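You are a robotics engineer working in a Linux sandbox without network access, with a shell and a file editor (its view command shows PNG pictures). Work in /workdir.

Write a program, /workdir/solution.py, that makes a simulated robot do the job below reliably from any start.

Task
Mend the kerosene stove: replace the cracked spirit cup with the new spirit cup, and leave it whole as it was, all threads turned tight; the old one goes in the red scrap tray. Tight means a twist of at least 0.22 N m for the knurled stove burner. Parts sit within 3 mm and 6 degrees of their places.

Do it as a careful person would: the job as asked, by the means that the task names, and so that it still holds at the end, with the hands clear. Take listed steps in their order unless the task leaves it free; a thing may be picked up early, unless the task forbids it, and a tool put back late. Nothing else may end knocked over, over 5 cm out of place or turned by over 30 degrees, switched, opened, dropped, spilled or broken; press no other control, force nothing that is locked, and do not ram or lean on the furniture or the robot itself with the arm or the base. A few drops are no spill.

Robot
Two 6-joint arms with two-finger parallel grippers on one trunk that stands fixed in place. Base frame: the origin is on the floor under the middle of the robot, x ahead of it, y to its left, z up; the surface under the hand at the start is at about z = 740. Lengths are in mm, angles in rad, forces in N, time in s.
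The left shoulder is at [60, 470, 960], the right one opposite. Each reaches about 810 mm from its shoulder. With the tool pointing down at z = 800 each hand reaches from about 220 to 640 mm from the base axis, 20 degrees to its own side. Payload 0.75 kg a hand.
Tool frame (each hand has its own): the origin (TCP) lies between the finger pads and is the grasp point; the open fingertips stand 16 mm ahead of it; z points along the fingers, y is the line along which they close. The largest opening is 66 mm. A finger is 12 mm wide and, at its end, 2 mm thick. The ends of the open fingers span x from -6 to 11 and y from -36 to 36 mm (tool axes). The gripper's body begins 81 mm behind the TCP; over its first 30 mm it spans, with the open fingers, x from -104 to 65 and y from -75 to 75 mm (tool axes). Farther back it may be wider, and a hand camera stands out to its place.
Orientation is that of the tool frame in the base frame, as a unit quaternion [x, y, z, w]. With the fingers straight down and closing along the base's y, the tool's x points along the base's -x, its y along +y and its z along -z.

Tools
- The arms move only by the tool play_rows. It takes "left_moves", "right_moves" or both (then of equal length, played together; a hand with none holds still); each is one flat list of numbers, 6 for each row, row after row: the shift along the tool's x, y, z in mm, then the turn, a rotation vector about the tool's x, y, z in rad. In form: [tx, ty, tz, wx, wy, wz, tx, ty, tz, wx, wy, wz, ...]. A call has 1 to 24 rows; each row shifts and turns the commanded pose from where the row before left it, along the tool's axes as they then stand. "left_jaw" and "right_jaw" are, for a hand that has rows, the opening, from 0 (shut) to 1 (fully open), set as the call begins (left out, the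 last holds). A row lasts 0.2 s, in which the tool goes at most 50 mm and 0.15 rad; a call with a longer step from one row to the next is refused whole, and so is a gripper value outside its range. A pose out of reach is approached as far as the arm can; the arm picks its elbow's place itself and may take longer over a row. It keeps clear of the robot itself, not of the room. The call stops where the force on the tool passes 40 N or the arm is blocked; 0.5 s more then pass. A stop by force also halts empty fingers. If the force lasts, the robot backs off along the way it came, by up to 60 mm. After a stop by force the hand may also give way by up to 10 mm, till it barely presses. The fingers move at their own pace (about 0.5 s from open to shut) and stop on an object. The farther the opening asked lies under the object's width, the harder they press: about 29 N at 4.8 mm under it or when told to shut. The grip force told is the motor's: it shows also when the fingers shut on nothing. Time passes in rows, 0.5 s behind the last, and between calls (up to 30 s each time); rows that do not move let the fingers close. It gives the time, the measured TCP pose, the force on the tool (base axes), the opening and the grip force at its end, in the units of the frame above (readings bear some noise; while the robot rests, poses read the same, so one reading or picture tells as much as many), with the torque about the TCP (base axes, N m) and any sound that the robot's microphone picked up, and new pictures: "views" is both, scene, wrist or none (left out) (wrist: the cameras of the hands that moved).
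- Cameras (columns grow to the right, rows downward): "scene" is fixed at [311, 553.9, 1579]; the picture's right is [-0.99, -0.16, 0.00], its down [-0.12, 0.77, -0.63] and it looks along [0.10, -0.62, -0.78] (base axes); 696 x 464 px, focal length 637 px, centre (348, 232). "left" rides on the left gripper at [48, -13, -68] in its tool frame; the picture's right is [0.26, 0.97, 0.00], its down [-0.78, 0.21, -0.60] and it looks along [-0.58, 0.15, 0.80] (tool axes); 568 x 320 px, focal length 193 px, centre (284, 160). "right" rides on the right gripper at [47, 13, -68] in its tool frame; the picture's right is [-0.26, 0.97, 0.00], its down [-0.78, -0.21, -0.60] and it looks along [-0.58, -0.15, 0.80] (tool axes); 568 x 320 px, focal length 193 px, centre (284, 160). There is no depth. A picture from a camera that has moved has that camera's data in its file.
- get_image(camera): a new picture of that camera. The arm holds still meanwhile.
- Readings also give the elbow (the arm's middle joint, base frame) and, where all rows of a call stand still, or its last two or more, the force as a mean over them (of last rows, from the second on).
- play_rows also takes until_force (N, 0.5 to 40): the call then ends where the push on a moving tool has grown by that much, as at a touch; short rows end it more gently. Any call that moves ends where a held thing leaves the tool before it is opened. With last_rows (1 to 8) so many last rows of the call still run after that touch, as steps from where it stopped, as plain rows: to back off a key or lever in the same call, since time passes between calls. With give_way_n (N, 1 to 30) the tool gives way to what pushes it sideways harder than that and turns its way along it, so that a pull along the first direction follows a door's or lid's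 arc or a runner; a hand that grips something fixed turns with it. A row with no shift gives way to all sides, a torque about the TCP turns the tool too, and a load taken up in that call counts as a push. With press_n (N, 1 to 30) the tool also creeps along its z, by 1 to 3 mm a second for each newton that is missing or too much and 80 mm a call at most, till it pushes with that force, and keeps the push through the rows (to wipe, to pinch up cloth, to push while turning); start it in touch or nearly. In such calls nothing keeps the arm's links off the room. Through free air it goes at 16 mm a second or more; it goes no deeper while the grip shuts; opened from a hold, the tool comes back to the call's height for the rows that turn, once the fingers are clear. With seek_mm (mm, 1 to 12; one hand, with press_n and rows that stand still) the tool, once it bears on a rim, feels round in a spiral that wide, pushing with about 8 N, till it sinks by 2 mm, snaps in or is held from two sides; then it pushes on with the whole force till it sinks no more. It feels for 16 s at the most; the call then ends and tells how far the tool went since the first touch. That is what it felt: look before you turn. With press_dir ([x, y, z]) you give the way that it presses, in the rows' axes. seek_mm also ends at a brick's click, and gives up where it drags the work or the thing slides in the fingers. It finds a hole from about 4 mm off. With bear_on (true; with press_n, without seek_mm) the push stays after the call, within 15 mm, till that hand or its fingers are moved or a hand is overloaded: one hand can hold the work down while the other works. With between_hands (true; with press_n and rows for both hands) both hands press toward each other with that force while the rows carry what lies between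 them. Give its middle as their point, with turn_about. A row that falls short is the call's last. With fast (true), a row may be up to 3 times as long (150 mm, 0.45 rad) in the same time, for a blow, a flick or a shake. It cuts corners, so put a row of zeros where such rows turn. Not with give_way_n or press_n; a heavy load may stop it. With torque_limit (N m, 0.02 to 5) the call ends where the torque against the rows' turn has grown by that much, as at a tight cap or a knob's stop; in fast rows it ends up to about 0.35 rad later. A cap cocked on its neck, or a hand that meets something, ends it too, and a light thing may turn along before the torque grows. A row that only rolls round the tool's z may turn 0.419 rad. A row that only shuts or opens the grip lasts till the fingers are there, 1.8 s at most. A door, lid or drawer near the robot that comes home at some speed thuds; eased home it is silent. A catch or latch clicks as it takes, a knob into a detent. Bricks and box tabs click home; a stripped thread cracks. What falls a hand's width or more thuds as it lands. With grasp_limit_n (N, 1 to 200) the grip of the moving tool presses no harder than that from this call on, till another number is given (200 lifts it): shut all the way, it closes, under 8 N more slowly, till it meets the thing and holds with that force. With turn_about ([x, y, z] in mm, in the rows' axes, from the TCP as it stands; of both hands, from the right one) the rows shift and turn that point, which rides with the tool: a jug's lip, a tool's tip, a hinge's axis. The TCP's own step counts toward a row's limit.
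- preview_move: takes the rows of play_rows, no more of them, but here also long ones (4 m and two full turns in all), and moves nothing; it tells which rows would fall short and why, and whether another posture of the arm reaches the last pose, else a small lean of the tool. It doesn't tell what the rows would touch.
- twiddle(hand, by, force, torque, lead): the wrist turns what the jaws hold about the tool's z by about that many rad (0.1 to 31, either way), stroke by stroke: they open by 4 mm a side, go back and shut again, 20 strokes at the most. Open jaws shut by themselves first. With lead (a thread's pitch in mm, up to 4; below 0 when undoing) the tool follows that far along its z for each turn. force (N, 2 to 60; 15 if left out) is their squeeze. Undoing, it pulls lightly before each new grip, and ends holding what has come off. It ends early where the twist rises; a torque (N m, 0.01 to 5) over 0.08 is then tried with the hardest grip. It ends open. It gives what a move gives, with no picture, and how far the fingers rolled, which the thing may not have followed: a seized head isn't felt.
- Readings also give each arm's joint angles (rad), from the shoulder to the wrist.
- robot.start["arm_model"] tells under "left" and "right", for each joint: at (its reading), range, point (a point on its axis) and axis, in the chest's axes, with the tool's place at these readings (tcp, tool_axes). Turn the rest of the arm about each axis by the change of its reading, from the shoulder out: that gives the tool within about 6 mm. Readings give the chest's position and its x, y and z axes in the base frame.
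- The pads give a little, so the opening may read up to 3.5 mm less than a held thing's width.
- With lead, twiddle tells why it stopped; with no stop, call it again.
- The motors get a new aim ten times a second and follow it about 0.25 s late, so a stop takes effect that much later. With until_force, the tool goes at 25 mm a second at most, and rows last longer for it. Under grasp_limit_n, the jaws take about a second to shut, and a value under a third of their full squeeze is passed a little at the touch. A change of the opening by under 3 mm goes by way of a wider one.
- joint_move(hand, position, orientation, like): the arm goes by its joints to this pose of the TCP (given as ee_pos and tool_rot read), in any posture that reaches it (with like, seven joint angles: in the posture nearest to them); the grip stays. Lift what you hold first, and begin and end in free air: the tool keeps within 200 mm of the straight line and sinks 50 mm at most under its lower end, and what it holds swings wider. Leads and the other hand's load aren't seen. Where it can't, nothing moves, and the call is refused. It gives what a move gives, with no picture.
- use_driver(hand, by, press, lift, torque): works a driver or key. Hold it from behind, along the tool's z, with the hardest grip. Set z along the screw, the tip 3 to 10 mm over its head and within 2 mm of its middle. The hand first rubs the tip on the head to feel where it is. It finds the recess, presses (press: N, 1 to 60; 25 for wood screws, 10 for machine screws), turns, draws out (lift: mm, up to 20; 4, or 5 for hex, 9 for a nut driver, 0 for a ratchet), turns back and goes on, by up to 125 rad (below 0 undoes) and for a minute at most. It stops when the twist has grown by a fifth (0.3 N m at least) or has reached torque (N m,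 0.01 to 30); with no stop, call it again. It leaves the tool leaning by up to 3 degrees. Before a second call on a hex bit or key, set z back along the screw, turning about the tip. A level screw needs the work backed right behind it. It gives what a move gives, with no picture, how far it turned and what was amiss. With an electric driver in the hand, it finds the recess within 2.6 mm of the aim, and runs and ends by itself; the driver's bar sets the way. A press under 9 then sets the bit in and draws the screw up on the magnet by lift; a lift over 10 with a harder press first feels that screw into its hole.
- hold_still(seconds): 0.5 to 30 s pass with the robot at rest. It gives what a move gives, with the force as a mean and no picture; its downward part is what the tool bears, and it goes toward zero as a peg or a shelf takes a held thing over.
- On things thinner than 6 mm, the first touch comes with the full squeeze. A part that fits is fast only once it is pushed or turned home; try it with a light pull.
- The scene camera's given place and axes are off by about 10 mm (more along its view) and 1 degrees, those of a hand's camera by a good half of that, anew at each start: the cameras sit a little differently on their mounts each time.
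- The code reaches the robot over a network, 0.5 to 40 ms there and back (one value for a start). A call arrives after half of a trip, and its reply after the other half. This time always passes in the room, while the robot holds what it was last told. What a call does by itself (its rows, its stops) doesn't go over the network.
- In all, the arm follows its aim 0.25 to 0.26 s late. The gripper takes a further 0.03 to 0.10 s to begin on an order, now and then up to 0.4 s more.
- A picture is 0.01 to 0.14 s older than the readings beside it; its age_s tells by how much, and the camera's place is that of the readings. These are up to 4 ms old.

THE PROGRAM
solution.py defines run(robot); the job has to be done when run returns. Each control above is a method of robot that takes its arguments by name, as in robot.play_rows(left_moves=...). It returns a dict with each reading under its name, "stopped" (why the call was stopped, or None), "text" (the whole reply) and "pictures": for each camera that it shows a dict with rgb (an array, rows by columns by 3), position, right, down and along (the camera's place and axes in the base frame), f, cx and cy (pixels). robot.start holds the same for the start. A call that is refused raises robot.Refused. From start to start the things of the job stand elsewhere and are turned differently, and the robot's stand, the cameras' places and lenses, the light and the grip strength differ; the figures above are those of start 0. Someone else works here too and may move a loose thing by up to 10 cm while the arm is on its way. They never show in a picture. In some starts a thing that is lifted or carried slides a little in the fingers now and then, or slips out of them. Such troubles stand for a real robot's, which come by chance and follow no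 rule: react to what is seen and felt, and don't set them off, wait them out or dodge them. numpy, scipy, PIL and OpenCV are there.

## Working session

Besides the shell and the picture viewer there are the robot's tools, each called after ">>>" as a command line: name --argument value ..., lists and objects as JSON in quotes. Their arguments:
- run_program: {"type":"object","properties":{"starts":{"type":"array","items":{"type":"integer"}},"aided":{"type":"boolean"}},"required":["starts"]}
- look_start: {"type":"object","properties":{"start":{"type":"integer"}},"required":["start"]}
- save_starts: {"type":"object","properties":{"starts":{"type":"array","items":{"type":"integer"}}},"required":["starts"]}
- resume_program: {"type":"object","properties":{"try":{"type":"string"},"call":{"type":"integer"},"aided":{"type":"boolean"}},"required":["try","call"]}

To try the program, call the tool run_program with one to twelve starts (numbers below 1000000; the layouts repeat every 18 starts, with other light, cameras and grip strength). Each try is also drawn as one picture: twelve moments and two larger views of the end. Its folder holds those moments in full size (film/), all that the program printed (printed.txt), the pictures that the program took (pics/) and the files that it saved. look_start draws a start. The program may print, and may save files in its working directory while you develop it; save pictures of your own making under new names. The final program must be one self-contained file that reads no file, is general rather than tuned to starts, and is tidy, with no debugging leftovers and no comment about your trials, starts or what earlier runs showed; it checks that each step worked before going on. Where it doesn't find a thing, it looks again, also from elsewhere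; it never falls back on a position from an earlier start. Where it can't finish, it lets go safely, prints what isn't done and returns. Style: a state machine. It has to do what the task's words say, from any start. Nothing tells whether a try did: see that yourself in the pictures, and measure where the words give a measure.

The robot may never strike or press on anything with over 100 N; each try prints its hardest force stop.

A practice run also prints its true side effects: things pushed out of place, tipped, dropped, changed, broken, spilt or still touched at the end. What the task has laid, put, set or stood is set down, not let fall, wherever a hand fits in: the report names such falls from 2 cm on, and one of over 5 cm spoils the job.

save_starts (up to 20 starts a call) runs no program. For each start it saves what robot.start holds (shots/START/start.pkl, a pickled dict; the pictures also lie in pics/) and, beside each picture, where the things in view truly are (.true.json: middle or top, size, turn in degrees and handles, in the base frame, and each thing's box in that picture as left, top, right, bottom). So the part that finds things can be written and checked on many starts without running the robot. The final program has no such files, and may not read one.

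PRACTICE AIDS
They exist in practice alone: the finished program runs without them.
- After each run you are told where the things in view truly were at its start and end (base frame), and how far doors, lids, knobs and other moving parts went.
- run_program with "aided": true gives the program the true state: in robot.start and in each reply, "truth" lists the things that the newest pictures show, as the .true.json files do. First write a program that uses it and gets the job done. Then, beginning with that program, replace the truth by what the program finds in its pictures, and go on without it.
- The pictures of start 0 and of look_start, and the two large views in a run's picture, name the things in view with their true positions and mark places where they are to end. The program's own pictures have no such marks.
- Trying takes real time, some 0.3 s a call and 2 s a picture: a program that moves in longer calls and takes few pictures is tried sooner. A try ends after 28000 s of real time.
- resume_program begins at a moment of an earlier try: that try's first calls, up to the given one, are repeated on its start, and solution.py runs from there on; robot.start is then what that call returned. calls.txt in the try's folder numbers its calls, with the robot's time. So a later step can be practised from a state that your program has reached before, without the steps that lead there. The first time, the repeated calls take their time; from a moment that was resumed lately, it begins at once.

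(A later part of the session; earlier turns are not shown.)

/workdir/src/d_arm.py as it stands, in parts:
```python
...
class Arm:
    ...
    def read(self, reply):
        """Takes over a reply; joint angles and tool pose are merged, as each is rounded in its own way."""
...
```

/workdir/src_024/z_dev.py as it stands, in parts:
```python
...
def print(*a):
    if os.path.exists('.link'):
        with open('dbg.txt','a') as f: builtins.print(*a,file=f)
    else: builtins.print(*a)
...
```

```bash
cd /workdir && cat src/f_bench.py
```

```text
# ---------------------------------------------------------------- the bench

WORK_YAW = -30 * DEG
TRAY_FLOOR = 4.0
ASKEW = 8 * DEG


def tilts(most):
    """The angles, in degrees, by which a hand may be tilted from the vertical."""
    return [tilt for tilt in (0, -6, 6, -12, 12, -20, 20, -28, 28, -42, 42, -48, 48) if abs(tilt) <= most]


class Thing:
    """Something loose: how it looks, at which leans (degrees) it can rest, and where it was seen last."""

    def __init__(self, name, shape, paint, symmetry=0, rests=(0, 90, 180)):
        self.name, self.shape, self.paint, self.rests = name, shape, paint, np.array(rests)
        self.yaws = span(symmetry / 2, 5) * DEG
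        self.radius, self.height = np.linalg.norm(shape.points[:, :2], axis=1).max(), shape.points[:, 2].max()
        self.least_view = 0.25 if shape is GRATE else 0.45
        self.frame, self.fallen = None, False

    @property
    def middle(self):
        return carry(self.frame, UP * self.height / 2)

    def distance(self, one, other):
        """How far the thing's middle at one pose is from that at the other."""
        return size(carry(one - other, UP * self.height / 2))

    def centred(self, middle, yaw, lean):
        return level(*middle, yaw) @ pitched(lean) @ pose(-UP * self.height / 2)

    def resting(self, place, yaw, lean):
        """The pose at which the thing touches the floor, with its middle over that place on it."""
        frame = self.centred(place, yaw, lean)
        return raised(frame, place[2] - min(frame[2, 3], carry(frame, self.shape.points)[:, 2].min()))

    def attitudes(self):
        """The yaws and leans in which it is to be looked for."""
        return [(yaw, lean * DEG) for lean in (self.rests if self.fallen else [0])
                for yaw in (span(180, 20)[1:] * DEG if lean % 180 else self.yaws[::2])]


class Part(Thing):
    """A part of the stove.

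    seat: height of its underside over the board when fitted; entry, clear: how far above that its close fit begins
    and it comes free; tips, beside: how high on it and how far from its axis the fingertips go; across, opening:
    the jaws' width on it and round it; spot: where on the board it is put aside.
    """

    def __init__(self, name, shape, paint, seat, entry, clear, tips, across, opening, spot, beside=0.0, **looks):
        super().__init__(name, shape, paint, **looks)
        self.seat, self.entry, self.clear, self.tips = seat, entry, clear, tips
        self.across, self.opening, self.spot, self.beside = across, opening, spot, beside
        self.seated = True

    def grasp(self, frame, yaw, tilt):
        """The tool's pose on the part at that pose."""
        aside = carry(pointing_down(0, 0, 0, yaw), (self.beside, 0, 0)) @ frame[:3, :3] * [1, 1, 0]
        return pointing_down(*carry(frame, aside + UP * (self.tips + 5)), yaw) @ pitched(tilt) @ pose(-PAD)

    def grip(self, yaw=WORK_YAW, tilt=0.0):
        """The tool's pose in the part's frame."""
        return self.grasp(np.eye(4), yaw, tilt)

    def backed_off(self, tool, distance):
        """The tool's pose, drawn back along the fingers till their tips are that far behind the part."""
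        frame = np.eye(4) if self.frame is None else self.frame
        overlap = FINGERTIP - carry(inverse(tool) @ frame, self.shape.points)[:, 2].min()
        return tool @ pose((0, 0, -distance - np.clip(overlap, 0, 35)))

    def fills(self, width):
        return width > 0.4 * self.across and abs(width - self.across) < 4.5


class Bench:
    """What stands where, and where a hand has room.

    stack: the parts now on the stove, from the bottom up; lifted: the part in a hand; thread: whether the burner is
    tight, loose or free; shaken: something has fallen off the stove, so the stack is to be looked at anew.
    """

    def __init__(self):
        self.survey = Survey()
        cup = dict(seat=84, entry=17.8, clear=18, tips=3, across=49, opening=57, spot=(-110, 0))
        self.old_cup, self.new_cup = Part("cracked cup", CUP, GREEN, **cup), Part("new cup", CUP, BRASS, **cup)
        upper = [Part("burner", BURNER, BRASS, seat=86, entry=15.8, clear=16, tips=20, across=37, opening=47,
                      spot=(-90, 135), beside=3, rests=(0, 63, 90, 129, 180)),
                 Part("wind collar", COLLAR, STEEL, seat=119.2, entry=6.6, clear=14, tips=9.5, across=56.5,
                      opening=FULLY_OPEN, spot=(-110, 300)),
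                 Part("inner cap", INNER_CAP, COPPER, seat=125.9, entry=7.3, clear=8, tips=8, across=22, opening=33,
                      spot=(-15, 165)),
                 Part("outer cap", OUTER_CAP, STEEL, seat=121.2, entry=4.6, clear=27, tips=21.5, across=34.7, opening=42.5,
                      spot=(55, 165)),
                 Part("grate", GRATE, BLACK, seat=GRATE_SEAT, entry=10.3, clear=11, tips=5, across=3.5, opening=16,
                      spot=(30, 300), beside=24, symmetry=60, rests=[0])]
        self.burner, self.grate = upper[0], upper[-1]
        self.stack, self.mended = [self.old_cup, *upper], [self.new_cup, *upper]
        self.tray = Thing("scrap tray", TRAY, RED, symmetry=180, rests=[0])
        self.things = [self.tray, self.old_cup, *self.mended]
        self.lifted, self.thread, self.shaken = None, "tight", False

    @property
    def stove(self):
        return self.survey.place("stove")

    @property
    def board(self):
        return self.survey.place("board")

    def seat(self, part):
        return raised(self.stove, part.seat)

    def placed(self, but=None):
        """Shapes and poses of the things that stand somewhere known."""
        return [(thing.shape, level(*self.seat(thing)[:3, 3], yaw_of(thing.frame))
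                 if thing in self.stack and thing.seated else thing.frame)
                for thing in self.things if thing not in (but, self.lifted) and thing.frame is not None]

    def obstacles(self, but=None):
        return np.vstack([carry(self.stove, STOVE_CLOUD), carry(self.board, BOARD_PEG),
                          *(carry(frame, shape.points[::3]) for shape, frame in self.placed(but))])

    def room(self, arm, tool):
        return clearance(tool, hand_boxes(arm.side, FULLY_OPEN), self.obstacles())

    def misfit(self, part):
        """How far the part was seen off its seat: sideways and upward in mm, and its lean in degrees."""
        offset = inverse(self.seat(part)) @ part.frame
        return np.array([size(offset[:2, 3]), offset[2, 3], lean_of(offset) / DEG])

    def askew_poses(self, part):
        """The part's seat, and the ways in which it may lean there."""
        seat = self.seat(part)
        middle, leans = carry(seat, UP * part.height / 2), np.arange(8, 20 if part is self.grate else 100, 15) * DEG
        return [seat] + [part.centred(middle, yaw, lean) @ level(0, 0, 0, yaw_of(seat) - yaw)
                         for lean in leans for yaw in span(180, 15 / np.sin(lean))[1:] * DEG]

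    def note_on_stove(self, part, frame):
        part.frame = frame
        part.seated = bool(np.all(self.misfit(part) < (2.6, 11 if part is self.burner else 2.6, 3.5)))

    def in_tray(self, thing):
        if thing.frame is None or self.tray.frame is None or thing in (self.tray, *self.stack):
            return False
        return bool(np.all(np.abs(carry(inverse(self.tray.frame), thing.middle)) < (45, 35, 26)))

    def undone(self):
        """What is still lacking, in words."""
        lacks = [f"the {part.name} is not fitted" for part in self.mended if part not in self.stack or not part.seated]
        lacks += ["the burner is not tight"] * (self.thread != "tight")
        return lacks + ["the cracked cup is not in the tray"] * (not self.in_tray(self.old_cup))

    def floor(self, thing):
        """The point under the thing on the board, the table or the tray's floor."""
        return floor_under(thing.middle, self.board) + UP * TRAY_FLOOR * self.in_tray(thing)

    def at_rest(self, thing):
        """The thing's pose, set square on the floor."""
        lean = min(thing.rests * DEG, key=lambda rest: abs(rest - lean_of(thing.frame)))
        return thing.resting(self.floor(thing), heading(thing.frame) if lean else yaw_of(thing.frame), lean)

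    def skew(self, part, angle):
        """How many degrees from the right way up that angle leaves the part; scrap may as well be upside down."""
        return min(angle, 180 - angle) if part is self.old_cup else angle

    def best_pose(self, arm, part, choices, opening, suits=lambda tool: True):
        """Of (cost, tool pose) pairs, the cheapest pose that suits, is within reach and leaves room, or None."""
        leaflet = carry(self.board, lattice([BOARD_HALF[0] + 55], span(380, 20), [30, 90, 150, 210]))
        obstacles, boxes = np.vstack([self.obstacles(part), leaflet]), hand_boxes(arm.side, opening)
        least, best = np.inf, None
        for cost, tool in sorted(choices, key=lambda choice: choice[0]):
            if cost >= least:
                break
            if arm.slack(tool) > 4 and headroom(tool, boxes[-2:]) > 3:
                room = min(clearance(tool, boxes, obstacles), headroom(tool, boxes[-2:]) + 10,
                           np.linalg.norm(arm.forearm(tool)[:, None] - obstacles, axis=2).min() - FOREARM_RADIUS)
                cost += 3 * max(22 - room, 0) + 30 * max(7 - room, 0)
                if room > (0.5 if part.fallen else 3) and cost < least and arm.reaches(tool) and suits(tool):
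                    least, best = cost, tool
        return best

    def grasp_pose(self, arm, part, frame, most_tilt, most_skew=180):
        """How to grasp the part at that pose, as nearly along its axis as may be, or None."""
        yaws = yaw_of(frame) + WORK_YAW + span(180, 60 if part is self.grate else 10) * DEG
        if np.sin(lean_of(frame)) > ASKEW and part is not self.grate:
            yaws = heading(frame) + np.array([0, np.pi])
        choices = []
        for yaw, tilt in itertools.product(yaws, tilts(most_tilt)):
            tool = part.grasp(frame, yaw, tilt * DEG)
            skew = self.skew(part, slant(inverse(tool) @ frame))
            if skew <= most_skew:
                choices.append((abs(wrapped(yaw - WORK_YAW)) / DEG / 3 + 8 * skew, tool))
        return self.best_pose(arm, part, choices, part.opening)

    def release_pose(self, arm, part, held, places, rest, most_tilt, suits=lambda tool: True):
        """How to set the held part down, leaning by about rest, at one of these places (best the first), or None."""
        square = level(0, 0, 0, -yaw_of(inverse(held))) @ inverse(held)
        rest = max((rest, -rest), key=lambda lean: lean_of(pitched(lean * DEG) @ square))
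        ahead, choices = WORK_YAW if arm.side == "left" else -WORK_YAW, []
        for tilt in tilts(most_tilt):
            tool = part.resting(ORIGIN, ahead, (rest + tilt) * DEG) @ square
            choices += [(15 * number + abs(yaw) / 6 + 10 * abs(tilt), level(*place, yaw * DEG) @ tool)
                        for number, place in enumerate(places) for yaw in span(180, 15)]
        return self.best_pose(arm, part, choices, part.opening, suits)

    def free_spot(self, arm, part, held, taker):
        """A pose on the bare board at which the arm can set the part down and the taker can pick it up, or None.

        A part that is held too skew to be stood up is laid so that the next grasp is a better one.
        """
        spots = carry(self.board, lattice(*(np.arange(-half, half, 12) for half in BOARD_HALF - part.radius - 10)))
        room = np.linalg.norm(spots[:, None, :2] - self.obstacles(part)[:, :2], axis=2).min(1) - part.radius
        costs = np.linalg.norm(spots - carry(self.board, (*part.spot, 0)), axis=1) + 6 * np.maximum(40 - room, 0)
        spots = spots[room > 18][np.argsort(costs[room > 18])]

        def suits(tool):
            return self.grasp_pose(taker, part, tool @ held, 48 if skew else tilt, skew - 35 if skew else 28) is not None

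        for rest, tilt in itertools.product(part.rests[np.abs(part.rests - slant(held)) < 56], (0, 12, 20)):
            skew = self.skew(part, rest)
            grips = [(spot, level(*spot) @ part.grip()) for spot in spots]
            near = [spot for spot, grip in grips if min(arm.slack(grip), taker.slack(grip) + 2.5 * tilt) > 12]
            for spot in near[:20] + near[20::15]:
                tool = self.release_pose(arm, part, held, [spot], rest, 6, suits)
                if tool is not None:
                    return tool @ held
        return None

    def tray_pose(self, arm, held, most_tilt=28):
        """How to set the cracked cup down in the tray, or None."""
        toward = np.sign(carry(inverse(self.tray.frame), arm.shoulder)) * [16, 8, 0]
        places = carry(self.tray.frame, np.outer([0, 0.5, 1], toward) + UP * TRAY_FLOOR)
        return self.release_pose(arm, self.old_cup, held, places, 180 * (slant(held) > 90), most_tilt)

    def fitting_pose(self, part, held):
        """The tool's pose at which the held part sits on its seat."""
        yaw = WORK_YAW - yaw_of(inverse(held))
        if part is self.grate:
            yaw -= wrapped(yaw, 60 * DEG)
        return self.seat(part) @ level(0, 0, 0, yaw) @ inverse(held)

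    def can_fit(self, arm, part, held):
        """Whether the part is held so that camera and gripper body stay clear of the stove's legs."""
        tool = self.fitting_pose(part, held)
        room = clearance(tool, hand_boxes(arm.side, part.opening)[-2:], carry(self.stove, STOVE_CLOUD))
        return arm.side == "left" and room > 2 and slant(held) < 10 and arm.slack(tool) > 4

    def scrapper(self, left, right):
        """The arm that reaches the tray with the least tilt."""
        for tilt, arm in itertools.product((12, 20, 28), (left, right)):
            if self.tray_pose(arm, inverse(self.old_cup.grip()), tilt) is not None:
                return arm
        raise Trouble("the tray is out of reach")

    def taker(self, part, left, right):
        """The arm that is to pick the part up, and how."""
        arms = (right, left) if part is self.old_cup and self.scrapper(left, right) is right else (left, right)
        frame = pose(part.frame[:3, 3], self.at_rest(part)[:3, :3])
        for tilt, arm in itertools.product((20, 28) if lean_of(frame) < ASKEW else [48], arms):
            tool = self.grasp_pose(arm, part, frame, tilt)
            if tool is not None:
                return arm, tool
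        raise Trouble(f"no hand gets at the {part.name}")

    def crossing(self, arm, goal, load):
        """The ends of the lowest level way on which the hand and its load clear everything, up to over the goal."""
        boxes = hand_boxes(arm.side, arm.width if len(load) else FULLY_OPEN)
        if len(load):
            boxes = np.vstack([boxes, [[load.min(0), load.max(0)]]])
        start, change, obstacles = arm.tool, arm.solve(arm.drawn_in(goal)) - arm.angles, self.obstacles()
        shares = np.linspace(0, 1, 2 + int(size(gap(goal, start)[:2]) / 15 + abs(change[5]) / 0.15))
        attitudes = [arm.true_pose(arm.angles + t * change, arm.errors)[:3, :3] for t in shares]
        for z in max(start[2, 3], goal[2, 3]) + np.arange(0, 260, 6):
            ends = [arm.drawn_in(at_height(frame, z)) for frame in (start, goal)]
            way = (pose((1 - t) * ends[0][:3, 3] + t * ends[1][:3, 3], axes) for t, axes in zip(shares, attitudes))
            if all(min(clearance(tool, boxes, obstacles), headroom(tool, boxes)) > 16 for tool in way):
                break
        return ends


def slant(held):
    """By how many degrees a held part's axis is off the fingers."""
    return 180 - lean_of(held) / DEG


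def headroom(tool, boxes):
    """How high the lowest corner of the boxes is over the board."""
    return (boxes * tool[2, :3]).min(1).sum(1).min() + tool[2, 3] - BOARD_Z


def clearance(tool, boxes, obstacles):
    points = carry(inverse(tool), obstacles)[:, None]
    return np.linalg.norm(np.maximum(np.maximum(boxes[:, 0] - points, points - boxes[:, 1]), 0), axis=2).min()
```

```bash
cd /workdir && cat src/g_job.py
```

```text
# ---------------------------------------------------------------- skills

SURE, CLEAR, LIKELY = 0.55, 0.47, 0.38
STROKE = 336 * DEG
PRESS = 15.0
TWIST_AIM, TWIST_TIGHT = 0.36, 0.28


class Worker:
    """The arms' skills. One arm works at a time; held is the pose of its part in the tool frame, or None."""

    def __init__(self, robot):
        self.robot, self.bench = robot, Bench()
        self.survey = self.bench.survey
        self.left, self.right = (Arm(robot, side, self.survey.errors(side)) for side in ("left", "right"))
        self.arm, self.part, self.held = self.left, None, None
        self.right_enrolled, self.idle_twists = False, []
        self.troubles, self.setbacks = 0, 0

    def travel(self, goal, stay_up=False):
        """Goes up, across and down to the pose; an empty hand opens once it is up."""
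        load = [] if self.held is None else carry(self.held, self.part.shape.points)
        up, over = self.bench.crossing(self.arm, goal, load)
        if up[2, 3] > self.arm.tool[2, 3] + 3:
            self.arm.move(up, step=20, rest=0)
        while stay_up and self.bench.room(self.arm, self.arm.drawn_in(goal)) < 20:
            goal = raised(goal, 10)
        jaw = FULLY_OPEN if self.held is None else None
        if over[2, 3] > goal[2, 3] + 3:
            self.arm.move(over, rest=0, jaw=jaw)
        self.arm.move(goal, step=22, jaw=jaw)

    def use(self, arm):
        """Sends the other arm home; the right arm finds its bearings when it is first needed."""
        if arm is not self.arm:
            self.travel(self.arm.home)
            self.arm = arm
        x, y = self.bench.stove[:2, 3]
        for back, aside, yaw in [(40, 190, 30), (80, 230, -15), (0, 150, 0), (60, 260, 50)]:
            if arm is self.left or self.right_enrolled:
                return
            self.travel(pointing_down(x - back, y - aside, 1020, yaw * DEG))
            picture = arm.snapshot()
            self.right_enrolled = self.survey.learn_mount(arm, picture) and self.survey.enrol(arm, picture, self.bench.placed())
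        if not self.right_enrolled:
            raise Trouble("the right hand's camera doesn't find the board")

    def holding(self):
        return self.held is not None and self.part.fills(self.arm.width)

    def carried(self):
        return [] if self.held is None else [(self.part.shape, self.arm.tool @ self.held)]

    def screens(self, thing):
        return [(TANK, self.bench.stove), *self.bench.placed(but=thing), *self.carried()]

    def see_stove(self, picture):
        """Brings the stove's place up to date, from higher up if it is not where it was; tells how far it has moved."""
        before, riders = self.bench.stove, [(part.shape, part.seat) for part in self.bench.stack]
        seen = self.survey.follow_stove(self.arm, picture, riders, self.carried())
        for back, yaw in () if seen else ((0, -30), (60, 30), (-30, -100)):
            self.travel(pointing_down(before[0, 3] - back, before[1, 3], 1020, yaw * DEG))
            seen = self.survey.follow_stove(self.arm, self.arm.look(), riders, self.carried(), wide=True)
            if seen:
                return np.inf
        if not seen:
            raise Trouble("the stove is not to be seen")
        return size(gap(self.bench.stove, before)[:2])

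    def see_held(self, picture):
        """Measures how the part sits in the fingers."""
        part, camera, picture.camera = self.part, picture.camera, self.arm.mount()
        grips = [pose(PAD) @ pitched(tilt) @ pose(-PAD) @ self.held for tilt in span(56, 4) * DEG]
        quality, held = picture.find(part, grips, lattice(span(10, 1), [0], span(12, 1)), (2, 0.4, 2, 0.6, 2.5, 1),
                                     expected=self.held, tries=12)
        picture.camera = camera
        if quality < CLEAR:
            raise Trouble(f"the {part.name} is not to be seen in the hand")
        self.held = held

    def see_on_stove(self, picture, part):
        """Looks for the part at and round its seat, also askew; tells whether it is there."""
        seat = self.bench.seat(part) @ level(0, 0, 0, yaw_of(part.frame) - yaw_of(self.bench.stove))
        frames = [seat @ level(0, 0, z, yaw) for yaw in part.yaws for z in np.arange(0, part.entry + 2, 2)]
        quality, frame = picture.find(part, frames, lattice(span(3, 0.5), span(3, 0.5)), (0.7, 0.7, 2, 1.5, 1.5, 3),
                                      self.bench.placed(but=part), expected=seat)
        if quality >= CLEAR:
            self.bench.note_on_stove(part, frame)
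        return quality >= CLEAR

    def spot(self, picture, thing, from_afar=False):
        """Looks for a loose thing, first where it was and then all over the board; tells whether it is seen."""
        spread, screens, quality = (3, 3, 0.3, 1, 1, 8), self.screens(thing), 0
        least = LIKELY if from_afar else CLEAR
        if thing.frame is not None:
            last = self.bench.at_rest(thing)
            frames = [pose(shift) @ last for shift in lattice(span(10, 5), span(10, 5))]
            quality, frame = picture.find(thing, frames, lattice(span(2, 1), span(2, 1)), spread, screens, last)
        if thing is self.bench.tray or quality < 0.8 and (from_afar or not thing.fallen):
            view = picture.without(screens) if thing.fallen else picture
            better, elsewhere = view.scan(thing, self.bench.board, spread, screens)
            if better > max(quality + 0.05, LIKELY if from_afar else SURE):
                if quality < least or 8 < thing.distance(elsewhere, frame) < (np.inf if from_afar else 2 * thing.radius):
                    quality, frame = better, elsewhere
        if quality >= least:
            thing.frame = frame
        return quality >= least

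    def look_at(self, point, height, yaw, slope=0.3):
        self.travel(pointing_down(*point + UP * height, yaw * DEG) @ pose((slope * height - 28, 0, 0)), stay_up=True)
        return self.arm.look()

    def examine(self, part, frames, heights, spread):
        """Looks at a fallen part from three sides; gives the pose near one of the frames that fits best, or None."""
        middle = carry(frames[0], UP * part.height / 2)
        picture, *others = [self.look_at(middle, 100, yaw, 0.55) for yaw in (-90, 0, 90)]
        shifts = lattice(span(20, 2), span(20, 2), heights)
        quality, frame = picture.find(part, frames, shifts, spread, self.screens(part), frames[0], 16, others)
        return frame if quality >= SURE else None

    def search(self, thing):
        """Looks for a loose thing from one viewpoint after another, and from close by at whatever resembles it."""
        self.use(self.arm)
        board = self.bench.board
        near = carry(board, (-60, -150, 0)) if thing.frame is None else floor_under(thing.middle, board)
        points = carry(board, lattice([-80, 70], [-270, -110, 110, 270]))
        for number, point in enumerate([near, *sorted(points, key=lambda point: size(point - near))]):
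            yaw = (0, -60, 60)[(number + self.troubles) % 3]
            if not self.spot(self.look_at(point, 250, yaw), thing, from_afar=True):
                continue
            if thing.fallen:
                floor = self.bench.floor(thing)
                frames = [thing.resting(floor, *attitude) for attitude in thing.attitudes()]
                thing.frame = self.examine(thing, frames, [0], (3, 3, 1, 2, 2, 10))
                if thing.frame is not None:
                    return
            elif self.spot(self.look_at(thing.frame[:3, 3], 120, yaw), thing):
                return
        thing.fallen = True
        raise Trouble(f"the {thing.name} is not to be seen")

    def reach_round(self, tool):
        """Brings the open fingers round the part."""
        self.arm.settle(self.part.backed_off(tool, 5), tolerance=1.3, height_tolerance=3, step=12, jaw=self.part.opening)
        self.arm.settle(tool, step=5)

    def close(self):
        self.arm.jaws(0)
        if not self.part.fills(self.arm.width):
            raise Trouble(f"the fingers have missed the {self.part.name}")

    def lift(self, height):
        """Takes the gripped part straight up."""
        self.held = inverse(self.arm.tool) @ self.part.frame
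        self.bench.lifted, self.setbacks = self.part, 0
        self.part.fallen = slant(self.held) > 10 and self.part.fallen
        self.arm.move(raised(self.arm.tool, height), step=4)
        if not self.holding():
            raise Trouble(f"the {self.part.name} has slipped")

    def let_go(self):
        """Opens the fingers and draws them back; if their backs meet something, they close a little first."""
        if self.held is not None:
            self.part.frame, self.held, self.bench.lifted = self.arm.tool @ self.held, None, None
        self.arm.relax()
        self.arm.jaws(self.part.opening)
        if self.arm.width < self.part.opening - 1:
            self.arm.jaws(self.arm.width - 3.2)
        self.arm.move(self.part.backed_off(self.arm.tool, 25), step=8)

    def stroke(self, angle, **options):
        """Takes a new grip on the burner and turns it anticlockwise, bearing down so that the tank stays put."""
        arm, seat = self.arm, self.bench.seat(self.part)
        arm.relax()
        arm.jaws(self.part.opening)
        arm.roll(-np.sign(angle) * STROKE / 2 - arm.angles[5])
        self.idle_twists.append(abs(arm.twist))
        arm.settle(raised(seat, 3) @ self.part.grip(yaw_of(inverse(seat) @ arm.tool)), 1.1, 2.5, step=8)
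        self.close()
        arm.bear_down(PRESS)
        return arm.roll(angle, rate=abs(angle) / 21.5, **options)

    def tighten(self):
        """Turns the gripped burner on in small steps; gives the twist, less the wrist's friction, that it bore twice."""
        twists = [0.0, 0.0]
        for step in range(13):
            self.arm.bear_down(PRESS + 3)
            self.arm.roll(-1.3 * DEG)
            twists = sorted([*twists, self.arm.twist - np.mean(self.idle_twists)])
            if twists[-2] >= TWIST_AIM or (step > 3 and twists[-1] < 0.1):
                break
        return twists[-2]

    def over_stove(self):
        """Takes the empty hand over the part's seat and gives a picture from there."""
        for _ in range(3):
            self.travel(raised(self.bench.seat(self.part) @ self.part.grip(), self.part.height - self.part.tips + 30))
            picture = self.arm.look()
            if self.see_stove(picture) < 12:
                return picture
        raise Trouble("the stove doesn't stay in place")


# ---------------------------------------------------------------- states

MOST_STEPS, MOST_TROUBLES = 220, 16


class Job(Worker):
    """The state machine. Each method is a state and returns the next one."""

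    def survey_bench(self):
        self.right.move(self.right.home)
        picture = Picture(self.robot.start["pictures"]["left"])
        for x, y, yaw in ((330, 150, 0), (400, 50, 30), (400, 280, -30), (300, 0, 0)):
            self.survey.learn_mount(self.left, picture)
            ring = self.survey.spot_ring(picture)
            if ring is not None:
                self.left.move(pointing_down(ring[0, 3] - 20, ring[1, 3], 1010, yaw * DEG))
                if self.survey.register(self.left, self.left.look(), ring):
                    return self.look_round
            self.left.move(pointing_down(x, y, 1100, yaw * DEG))
            picture = self.left.snapshot()
        raise Trouble("the stove is not to be found")

    def look_round(self):
        bench, views = self.bench, 0
        for x, y, z, yaw in ((-60, 170, 990, -70), (-30, 0, 990, 60), (-40, -60, 990, -10), (0, 0, 980, -90)):
            self.left.move(bench.stove @ pointing_down(x, y, z - BOARD_Z, yaw * DEG))
            picture = self.left.snapshot()
            self.survey.learn_mount(self.left, picture)
            views += self.survey.learn(self.left, picture, ["grate", "stove", "board"], reaches=(8, 6, 4, 3, 2, 2))
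            if views == 3:
                break
        self.survey.anchor_board()
        for part in bench.stack:
            part.frame = bench.seat(part)
        bench.grate.frame = self.survey.place("grate")
        return self.choose

    def choose(self):
        bench = self.bench
        for thing in (bench.tray, bench.new_cup):
            if thing.frame is None:
                self.search(thing)
        if bench.stack:
            self.part = bench.stack[-1]
            if bench.shaken:
                bench.shaken = False
                return self.locate
            if bench.stack != bench.mended[:len(bench.stack)] or not self.part.seated:
                return self.unscrew if self.part is bench.burner and bench.thread != "free" else self.take_off
            if self.part is bench.burner and bench.thread != "tight":
                return self.screw_in
        if not bench.in_tray(bench.old_cup):
            self.part = bench.old_cup
        elif len(bench.stack) < len(bench.mended):
            self.part = bench.mended[len(bench.stack)]
        else:
            return self.inspect
        return self.pick_up

    def unscrew(self):
        self.use(self.left)
        self.over_stove()
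        self.reach_round(raised(self.bench.seat(self.part), 3) @ self.part.grip())
        self.bench.thread = "loose"
        easy_strokes = 0
        for _ in range(6):
            if easy_strokes < 4:
                self.stroke(STROKE)
                easy_strokes += abs(self.arm.twist) < TWIST_TIGHT
        self.let_go()
        if not self.see_on_stove(self.over_stove(), self.part) or self.bench.misfit(self.part)[1] < 3.5:
            raise Trouble("the burner has not risen off its thread")
        self.bench.thread = "free"
        return self.take_off

    def take_off(self):
        part, bench = self.part, self.bench
        self.use(self.left)
        if not self.see_on_stove(self.over_stove(), part):
            raise Trouble(f"the {part.name} is not to be seen on the stove")
        yaw = yaw_of(bench.stove) + wrapped(yaw_of(part.frame) - yaw_of(bench.stove), 60 * DEG) * (part is bench.grate)
        tool = part.grasp(part.frame, yaw + WORK_YAW, 0)
        if lean_of(part.frame) > ASKEW:
            tool = bench.grasp_pose(self.left, part, part.frame, 28)
            if tool is None:
                raise Trouble(f"no hand gets at the {part.name}")
            self.travel(part.backed_off(tool, 20))
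        self.reach_round(tool)
        self.close()
        bench.stack.remove(part)
        self.lift(part.clear + 8)
        return self.deliver

    def pick_up(self):
        part, bench = self.part, self.bench
        arm, tool = self.bench.taker(part, self.left, self.right)
        self.use(arm)
        self.travel(part.backed_off(tool, 35))
        before = part.frame
        if not self.spot(arm.look(), part):
            self.search(part)
            return self.pick_up
        if size(gap(part.frame, before)[:3]) + 50 * size((part.frame - before)[:3, 2]) > 10:
            return self.pick_up
        frame, tilt = pose(part.frame[:3, 3], bench.at_rest(part)[:3, :3]), np.arcsin(tool[2, 0])
        self.reach_round(part.grasp(frame, yaw_of(tool) + wrapped(heading(frame) - heading(before), 60 * DEG), tilt))
        self.close()
        self.lift(12)
        return self.deliver

    def deliver(self):
        bench = self.bench
        if self.part is bench.old_cup:
            return self.scrap
        due = bench.stack + [self.part] == bench.mended[:len(bench.stack) + 1]
        return self.fit if due and bench.can_fit(self.arm, self.part, self.held) else self.put_aside

    def put_aside(self):
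        part, bench, arm = self.part, self.bench, self.arm
        taker = bench.scrapper(self.left, self.right) if part is bench.old_cup else self.left
        target = bench.free_spot(arm, part, self.held, taker)
        if target is None:
            raise Trouble(f"there is no room for the {part.name}")
        self.travel(raised(target @ inverse(self.held), 22))
        self.see_held(arm.look())
        if arm.touch_down(target @ inverse(self.held)) > 7:
            raise Trouble(f"something lies under the {part.name}")
        self.let_go()
        if not self.spot(arm.look(), part):
            self.search(part)
        return self.choose

    def scrap(self):
        bench, arm = self.bench, self.arm
        tool, scrapper = bench.tray_pose(arm, self.held), bench.scrapper(self.left, self.right)
        if tool is None or arm is not scrapper and bench.free_spot(arm, self.part, self.held, scrapper) is not None:
            return self.put_aside
        self.travel(raised(tool, 70))
        before, picture = bench.tray.frame, arm.look()
        self.see_held(picture)
        if not self.spot(picture, bench.tray):
            self.search(bench.tray)
            return self.scrap
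        tool = bench.tray_pose(arm, self.held)
        if tool is None or size(gap(bench.tray.frame, before)[:2]) > 12:
            return self.scrap
        self.travel(raised(tool, 8))
        if arm.touch_down(tool) > 10:
            raise Trouble("the cracked cup doesn't get down into the tray")
        self.let_go()
        if not self.spot(arm.look(), self.part):
            self.search(self.part)
        return self.choose

    def fit(self):
        part, bench, arm = self.part, self.bench, self.arm
        self.travel(raised(bench.fitting_pose(part, self.held), part.clear + 16))
        picture = arm.look()
        self.see_held(picture)
        if self.see_stove(picture) > 12 or not bench.can_fit(arm, part, self.held):
            return self.deliver
        tool = bench.fitting_pose(part, self.held)
        arm.settle(raised(tool, part.entry + 3), tolerance=0.55, step=5)
        arm.sink(tool[2, 3] + part.entry - 4.5)
        caught = arm.tool[2, 3] > tool[2, 3] + part.entry - 3
        if caught or arm.touch_down(tool) > (8 if part is bench.burner else 2.5):
            raise Trouble(f"the {part.name} doesn't go down on its seat")
        self.let_go()
        return self.locate

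    def screw_in(self):
        part, bench = self.part, self.bench
        self.over_stove()
        self.reach_round(raised(bench.seat(part), 3) @ part.grip())
        bench.thread = "loose"
        for strokes, angle in enumerate([STROKE] * 3 + [STROKE / 3] * 7):
            if self.stroke(-angle, torque_limit=0.12) and self.tighten() >= TWIST_TIGHT:
                break
        else:
            raise Trouble("the burner is not tight yet")
        self.let_go()
        if not self.see_on_stove(self.over_stove(), part):
            raise Trouble("the burner is not to be seen on the stove")
        if strokes < 2 and bench.misfit(part)[1] > 2.5:
            print("The burner has caught before the end of its thread.")
            return self.unscrew
        bench.thread = "tight"
        return self.choose

    def recover(self):
        """After trouble: a part that is still held is drawn back, else the hand is freed."""
        arm, part = self.arm, self.part
        if part is None:
            return self.survey_bench if self.bench.grate.frame is None else self.choose
        if self.holding():
            self.setbacks += 1
            if self.setbacks >= 6:
                return self.set_down
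            arm.move(raised(arm.tool, part.clear + 10), step=5)
            return self.deliver if self.setbacks < 4 else self.unload
        part.fallen |= self.held is not None
        self.let_go()
        return self.locate

    def unload(self):
        """Takes the held part over a free spot, when nothing else has worked with this grip on it."""
        target = self.bench.free_spot(self.arm, self.part, self.held, self.arm)
        if target is not None:
            self.travel(raised(target @ inverse(self.held), 20))
        return self.set_down

    def set_down(self):
        """Lowers the held part by feel till something bears it, and lets go."""
        tool = self.arm.tool
        for z in np.arange(tool[2, 3], TABLE_Z, -15):
            if self.arm.touch_down(at_height(tool, z)) > -6:
                break
        self.let_go()
        self.part.fallen = True
        return self.locate

    def locate(self):
        """Finds out where the part that the hand has left has come to rest."""
        part, bench = self.part, self.bench
        below = [other for other in bench.stack if other is not part]
        if part.frame is None or size(gap(bench.stove, part.frame)[:2]) < 75:
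            part.frame = bench.seat(part) if part.frame is None else part.frame
            bench.stack, part.seated = below + [part], True
            self.use(self.left)
            if self.see_on_stove(self.over_stove(), part) and part.seated and not part.fallen:
                return self.choose
            frame = self.examine(part, bench.askew_poses(part), np.arange(0, 30, 4), (3, 3, 4, 8, 8, 8))
            part.fallen = True
            if frame is not None:
                bench.note_on_stove(part, frame)
                return self.choose
            part.frame, bench.shaken = bench.stove, bool(below)
        bench.stack = below
        part.frame = bench.at_rest(part)
        self.search(part)
        return self.choose

    def inspect(self):
        """A last look into the tray."""
        self.part = self.bench.old_cup
        self.search(self.bench.tray)
        self.search(self.part)
        return None if self.bench.in_tray(self.part) else self.choose

    def withdraw(self):
        if self.part is not None and self.arm.width < self.part.opening - 2:
            self.let_go()
        self.travel(self.arm.home)

    def step(self, state):
        """Runs one state and gives the next one."""
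        try:
            return state()
        except (Trouble, self.robot.Refused, np.linalg.LinAlgError) as trouble:
            print(f"Trouble in {state.__name__}: {trouble}")
            self.troubles += 1
            return self.recover


def run(robot):
    job = Job(robot)
    state, steps = job.survey_bench, 0
    while state is not None and steps < MOST_STEPS and job.troubles < MOST_TROUBLES:
        state, steps = job.step(state), steps + 1
    for state in [job.unload, job.set_down] * job.holding() + [job.withdraw]:
        job.step(state)
    lacks = job.bench.undone()
    print(f"Not done: {'; '.join(lacks)}." if lacks else "The stove is mended and the cracked cup lies in the tray.")
```

```bash
cd /workdir && cat src/z_dev.py; cat ed.py; cat sum.sh; ls runs/027_start203 runs/027_start203/film
```

```text
# ---- dev hooks
import pickle, time, os, traceback
np.set_printoptions(precision=2,suppress=True,linewidth=200)
class Tap:
    def __init__(s,robot): s._r=robot; s.start=robot.start; s.Refused=robot.Refused; s.log=[dict(robot.start,call='start')]; s.n=0
    def __getattr__(s,k):
        f=getattr(s._r,k)
        def g(**a):
            d=f(**a); s.n+=1; e=dict(d,call=k,args=a,n=s.n); s.log.append(e)
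            if d.get('stopped'): print('   STOP',s.n,d['stopped'])
            x={k:v for k,v in d.items() if k not in s.start and 'mean force' not in k and 'allow a turn' not in k and k!='taken' and 'stop' not in k}
            if x: print('   EXTRA',s.n,x)
            return d
        return g
def truth(d): return {x['name']:x for x in d.get('truth') or []}
FITS=[]
_fit=fit_edges
def fit_edges(pictures,*a,**k):
    r=_fit(pictures,*a,**k); pictures[0].counts=r[2]
    return r
def show(P,name,last=1,box=None,k=2):
    im=cv2.resize(np.clip(255*(P.rgb/255).clip(0)**.75,0,255).astype(np.uint8),None,fx=k,fy=k,interpolation=cv2.INTER_CUBIC)
    for m,c in zip(getattr(P,'marks',[])[::-1][:last],[(0,255,0),(0,255,255),(255,0,255)]*5):
        for p in m: cv2.circle(im,(int((p[0]+.5)*k),int((p[1]+.5)*k)),1,c,-1)
    if box: im=im[box[1]*k:box[3]*k,box[0]*k:box[2]*k]
    if name: cv2.imwrite(name,im[...,::-1])
    return im
import builtins
def print(*a):
    if os.path.exists('.link'):
        with open('dbg.txt','a') as f: builtins.print(*a,file=f)
    else: builtins.print(*a)
def tr(robot,*keys):
    for d in robot.log[::-1]:
        if d.get('pictures'):
            for n,t in truth(d).items():
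                if any(k in n for k in keys): print('      T',n,t['centre'],t['size'],'yaw',t.get('yaw'),'tilt',t.get('tilt'))
            return

K=np.array([1,1,1,57.3,57.3,57.3]); CAMS={}; STATES={}
def snap(J,state):
    simple={k:v for k,v in J.__dict__.items() if k not in('robot','bench','survey','left','right','arm','part') and not callable(v)}
    return pickle.loads(pickle.dumps(dict(v=J.survey.values,c=J.survey.covariance,arms=[(a.command,a.droop) for a in (J.left,J.right)],simple=simple,arm=J.arm.side,part=J.part and J.part.name,
        frames={t.name:t.frame for t in J.bench.things},stack=[p.name for p in J.bench.stack],state=state,thread=J.bench.thread,seated={t.name:getattr(t,'seated',1) for t in J.bench.things},fallen={t.name:t.fallen for t in J.bench.things})))
def unsnap(J,s):
    J.survey.values[:]=s['v']; J.survey.covariance=s['c']; n={t.name:t for t in J.bench.things}
    for a,(c,d) in zip((J.left,J.right),s['arms']): a.command,a.droop=c,d
    J.__dict__.update(s['simple']); J.arm=getattr(J,s['arm']); J.part=n.get(s['part']); J.bench.stack=[n[k] for k in s['stack']]
    for k,f in s['frames'].items(): n[k].frame=f
    J.bench.thread=s.get('thread','tight')
    for k,f in s.get('seated',{}).items(): n[k].seated=f
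    for k,f in s.get('fallen',{}).items(): n[k].fallen=f
    J.bench.lifted=None if J.held is None else J.part
    return s['state'] and getattr(J,s['state'])
def wrap(cls,name,after):
    f=getattr(cls,name)
    def g(s,*a,**k):
        r=f(s,*a,**k); after(s,r,*a,**k); return r
    setattr(cls,name,g)
JOB=[]
def _pic(s,P):
    if JOB: CAMS[s.robot.n]=dict(cam=s.tool@s.mount(),tool=s.tool,w=s.width,snap=snap(JOB[0],None))
    P.n=s.robot.n
def nn(P): return getattr(P,'n',0)
def fr(f): return '-' if f is None else '%s lean %.1f yaw %.1f'%(f[:3,3].round(1),lean_of(f)/DEG,heading(f)/DEG)
wrap(Arm,'snapshot',_pic)
wrap(Picture,'find',lambda P,r,t,fs,*a,**k:print('    find',nn(P),t.name,len(fs),'q %.2f'%r[0],fr(r[1])))
wrap(Survey,'learn',lambda S,r,arm,P,names,**k:print('    learn',nn(P),arm.side,r,getattr(P,'counts',np.zeros(1)).ravel(),S.values[37:40]*[1,1,57.3],'cam',(gap(P.camera,arm.tool@arm.mount())*K).round(1)))
wrap(Arm,'touch_down',lambda A,r,g,*a,**k:print('    touch',A.robot.n,'%.1f'%r,(gap(g,A.tool)*K).round(1),A.force.round(1)))
wrap(Arm,'settle',lambda A,r,g,*a,**k:print('    settle',A.robot.n,(gap(g,A.tool)*K).round(1)))
wrap(Worker,'close',lambda W,r,*a:print('    close',W.robot.n,W.arm.width,W.arm.reply[W.arm.side+'_finger_force']))
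wrap(Worker,'lift',lambda W,r,*a:print('    lift',W.robot.n,W.arm.width,W.arm.force))
wrap(Worker,'tighten',lambda W,r,*a:print('    tighten',W.robot.n,r,W.arm.force,np.array(W.idle_twists)))
DRIVES=[]
_drive=Arm.drive
def drive(s,command,step,rest=1,free=True,**k):
    import sys
    a,c,d=s.angles.copy(),s.command.copy(),s.droop.copy(); _drive(s,command,step,rest,free,**k)
    DRIVES.append(dict(n=s.robot.n,side=s.side,by=sys._getframe(1).f_code.co_name,a0=a,c0=c,d0=d,a1=s.angles.copy(),c1=s.command.copy(),free=free,rest=rest,step=step,F=s.force,T=s.reply[s.side+'_torque']))
Arm.drive=drive
wrap(Arm,'sink',lambda A,r,z:print('    sink',A.robot.n,'%.1f'%(A.tool[2,3]-z),A.force.round(1)))
def dump(robot):
    pickle.dump(DRIVES,open('drives.pkl','wb'))
    pickle.dump(robot.log,open('log.pkl','wb')); pickle.dump(CAMS,open('cams.pkl','wb')); pickle.dump(STATES,open('states.pkl','wb'))
_step=Job.step
def step(J,state):
    if not JOB:
        JOB.append(J)
        if 'STATE' in globals(): state=unsnap(J,STATE); J.robot.n=CALL; J.robot.log=[J.robot.log[0]]*(CALL+1)
    STATES.setdefault(J.robot.n,snap(J,state.__name__)); print(J.robot.n,'%.0fs'%J.arm.reply['time_s'],state.__name__,J.part and J.part.name)
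    t=J.troubles; r=_step(J,state)
    if J.troubles>t and J.part: tr(J.robot,J.part.name.split()[0])
    return r
Job.step=step
_run=run
def run(robot):
    robot=Tap(robot)
    try: _run(robot)
    except Exception: print(traceback.format_exc())
    finally: dump(robot)
def sub(f,a,b):
    f='/workdir/src/'+f; s=open(f).read(); assert s.count(a)==1,(f,a,s.count(a)); open(f,'w').write(s.replace(a,b))
def between(f,a,b,new):
    f='/workdir/src/'+f; s=open(f).read(); assert s.count(a)==1,(f,a,s.count(a)); i=s.index(a); j=s.index(b,i+1) if b else len(s); open(f,'w').write(s[:i]+new+s[j:])
for d in runs/$1*; do echo $d $(grep -c Trouble $d/dbg.txt) $(grep tighten $d/dbg.txt | awk '{printf "%.2f ",$3}') $(tail -1 $d/dbg.txt | cut -c1-100); done; grep Trouble runs/$1*/dbg.txt | sed 's/runs.//; s/.dbg.txt:Trouble in//' | cut -c1-130
runs/027_start203:
calls.txt
cams.pkl
dbg.txt
drives.pkl
film
film.png
log.pkl
pics
printed.txt
solution.py
states.pkl

runs/027_start203/film:
00_0s.png
01_43s.png
02_66s.png
03_105s.png
04_148s.png
05_208s.png
06_266s.png
07_369s.png
08_509s.png
09_661s.png
10_734s.png
11_852s.png
```

```bash
cd /workdir && cp -r src src_027 && awk 'length>120{print FILENAME":"FNR": "length": "$0}' src/[a-g]_*.py; echo; for d in runs/02[567]*; do sed -n '/look_round/,/choose/p' $d/dbg.txt | grep learn | awk '{printf "%s ",$4}'; echo; done | sort | uniq -c; cat > unused.py <<'EOF'
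import ast,sys,re,collections
s=open(sys.argv[1]).read(); t=ast.parse(s)
names=set()
for n in ast.walk(t):
    if isinstance(n,(ast.FunctionDef,ast.ClassDef)): names.add(n.name)
    elif isinstance(n,ast.Name) and isinstance(n.ctx,ast.Store): names.add(n.id)
    elif isinstance(n,ast.Attribute) and isinstance(n.ctx,ast.Store): names.add(n.attr)
    elif isinstance(n,ast.alias): names.add((n.asname or n.name))
    elif isinstance(n,ast.arg): names.add(n.arg)
used={n.id for n in ast.walk(t) if isinstance(n,ast.Name) and isinstance(n.ctx,ast.Load)}|{n.attr for n in ast.walk(t) if isinstance(n,ast.Attribute) and isinstance(n.ctx,ast.Load)}
print('unused',sorted(names-used))
for f in ast.walk(t):
    if isinstance(f,ast.FunctionDef):
        st={n.id for n in ast.walk(f) if isinstance(n,ast.Name) and isinstance(n.ctx,ast.Store)}|{a.arg for a in f.args.args}
        ld={n.id for n in ast.walk(f) if isinstance(n,ast.Name) and isinstance(n.ctx,ast.Load)}
        if st-ld-{'_'}: print(f.name,st-ld-{'_'})
import builtins
print('undefined',sorted({n.id for n in ast.walk(t) if isinstance(n,ast.Name)}-names-set(dir(builtins))))
EOF
cat src/[a-g]_*.py > /tmp/f.py; python3 unused.py /tmp/f.py; tail -25 runs/027_start203/dbg.txt; ls runs/027_start203/pics | tail -12
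```

```text
src/b_models.py:82: 121:     blade = [(8.4, 0, 16), (-1.4, 0, 16), (8.4, 1.7, 16), (18.5, 0, -34), (18.5, 24, -34), (-14, 0, -50), (-14, 24, -50)]
src/b_models.py:89: 122: CUP = Shape().turned([(5.6, 0), (24.7, 0), (25, 14), (23.8, 14), (23.4, 2.1), (5.6, 2.1), (5.6, 0)], [0, 1, 2, 3, 5], [1])
src/d_arm.py:164: 121:             self.droop = np.clip(self.droop + trust * (lag + np.sign(moved) * PLAY - self.droop), lag - PLAY, lag + PLAY)
src/e_survey.py:35: 130:         self.covariance -= 0.9999 * self.covariance[:, slot] @ np.linalg.solve(self.covariance[slot, slot], self.covariance[slot])
src/e_survey.py:69: 125:         _, frame = picture.search(fingers, [np.eye(4)], lattice(span(18, 1.5), span(14, 1), span(18, 1.5)), 3, DARK, least=1)
src/e_survey.py:73: 131:         values, covariance, counts = self._fit(picture, lambda v, _: [(fingers, inverse(arm.mount(v[slot])))], guess, (4, 3, 2, 2))
src/e_survey.py:94: 122:         score, frame = picture.search(RING, tiles, lattice(span(45, 3), span(45, 3), span(10, 10)), 1.5, DARK, least=0.75)
src/e_survey.py:110: 127:             self.set_place(name, picture.search(self.SHAPES[name], frames, shifts, blur, tint, screens=screens, least=0.35)[1])
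src/e_survey.py:144: 123:                 _, frame = picture.search(TANK, frames, lattice(*[span(distance, step)] * 2), max(step, 1), screens=hiding)
src/f_bench.py:96: 123:                  Part("outer cap", OUTER_CAP, STEEL, seat=121.2, entry=4.6, clear=27, tips=21.5, across=34.7, opening=42.5,
src/f_bench.py:221: 121:             return self.grasp_pose(taker, part, tool @ held, 48 if skew else tilt, skew - 35 if skew else 28) is not None
src/g_job.py:45: 128:             self.right_enrolled = self.survey.learn_mount(arm, picture) and self.survey.enrol(arm, picture, self.bench.placed())
src/g_job.py:104: 121:                 if quality < least or 8 < thing.distance(elsewhere, frame) < (np.inf if from_afar else 2 * thing.radius):
src/g_job.py:145: 121:         self.arm.settle(self.part.backed_off(tool, 5), tolerance=1.3, height_tolerance=3, step=12, jaw=self.part.opening)
src/g_job.py:185: 121:         """Turns the gripped burner on in small steps; gives the twist, less the wrist's friction, that it bore twice."""

      6 False True True True 
      2 True True False True 
     26 True True True 
unused ['_', 'run']
undefined ['trouble']
    settle 534 [ 0.6  0.   0.6  0.1 -0.1  0.1]
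    close 535 3.5 28.1
    lift 536 3.5 [-0.9 -0.2 -6.8]
536 805s deliver grate
536 805s fit grate
    find 539 grate 29 q 0.82 [-21.8   0.2  19.7] lean 179.8 yaw -30.1
    learn 539 left True [72 91 39 39] [385.81 235.37  -0.32] cam [ 0.1 -0.1 -0.  -0.   0.  -0. ]
    settle 543 [ 0.1 -0.4  0.3 -0.2 -0.3  0.1]
    sink 545 -2.2 [-1.5  0.3 -1. ]
    sink 547 7.9 [-3.2  2.2  7.7]
    touch 547 -0.1 [-0.9  0.3  0.1 -0.   0.  -0.2] [-3.2  2.2  7.7]
550 826s locate grate
    learn 553 left True [ 70 100  37  40] [385.95 235.34  -0.18] cam [-0.  -0.  -0.1 -0.  -0.  -0. ]
    find 553 grate 91 q 0.83 [386.8 235.5 907.1] lean 0.1 yaw -0.1
553 828s choose grate
553 828s inspect grate
    find 556 scrap tray 25 q 0.90 [393.3  62.6 748.7] lean 2.0 yaw 6.4
    find 556 scrap tray 76 q 0.84 [395.9  63.2 748.7] lean 2.4 yaw 5.9
    find 559 scrap tray 25 q 0.92 [396.3  60.9 748.6] lean 1.2 yaw 6.6
    find 559 scrap tray 76 q 0.80 [395.6  61.7 748.9] lean 2.3 yaw 8.4
    find 562 cracked cup 25 q 0.91 [398.6  62.1 753. ] lean 0.4 yaw -45.7
    find 565 cracked cup 25 q 0.78 [397.8  61.  752.9] lean 0.3 yaw -45.7
    find 565 cracked cup 15 q 0.79 [398.4  60.5 749.1] lean 0.3 yaw -0.0
565 844s withdraw cracked cup
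The stove is mended and the cracked cup lies in the tray.
591_left.json
591_left.png
606_left.json
606_left.png
609_left.json
609_left.png
612_left.json
612_left.png
615_left.json
615_left.png
618_left.json
618_left.png
```

```bash
cd /workdir && python3 -c "
import cv2,numpy as np
a=[cv2.imread(f'runs/027_start203/pics/{n}_left.png') for n in (606,618)]
cv2.imwrite('v/a.png',np.hstack(a))"
```

```text
(no output)
```

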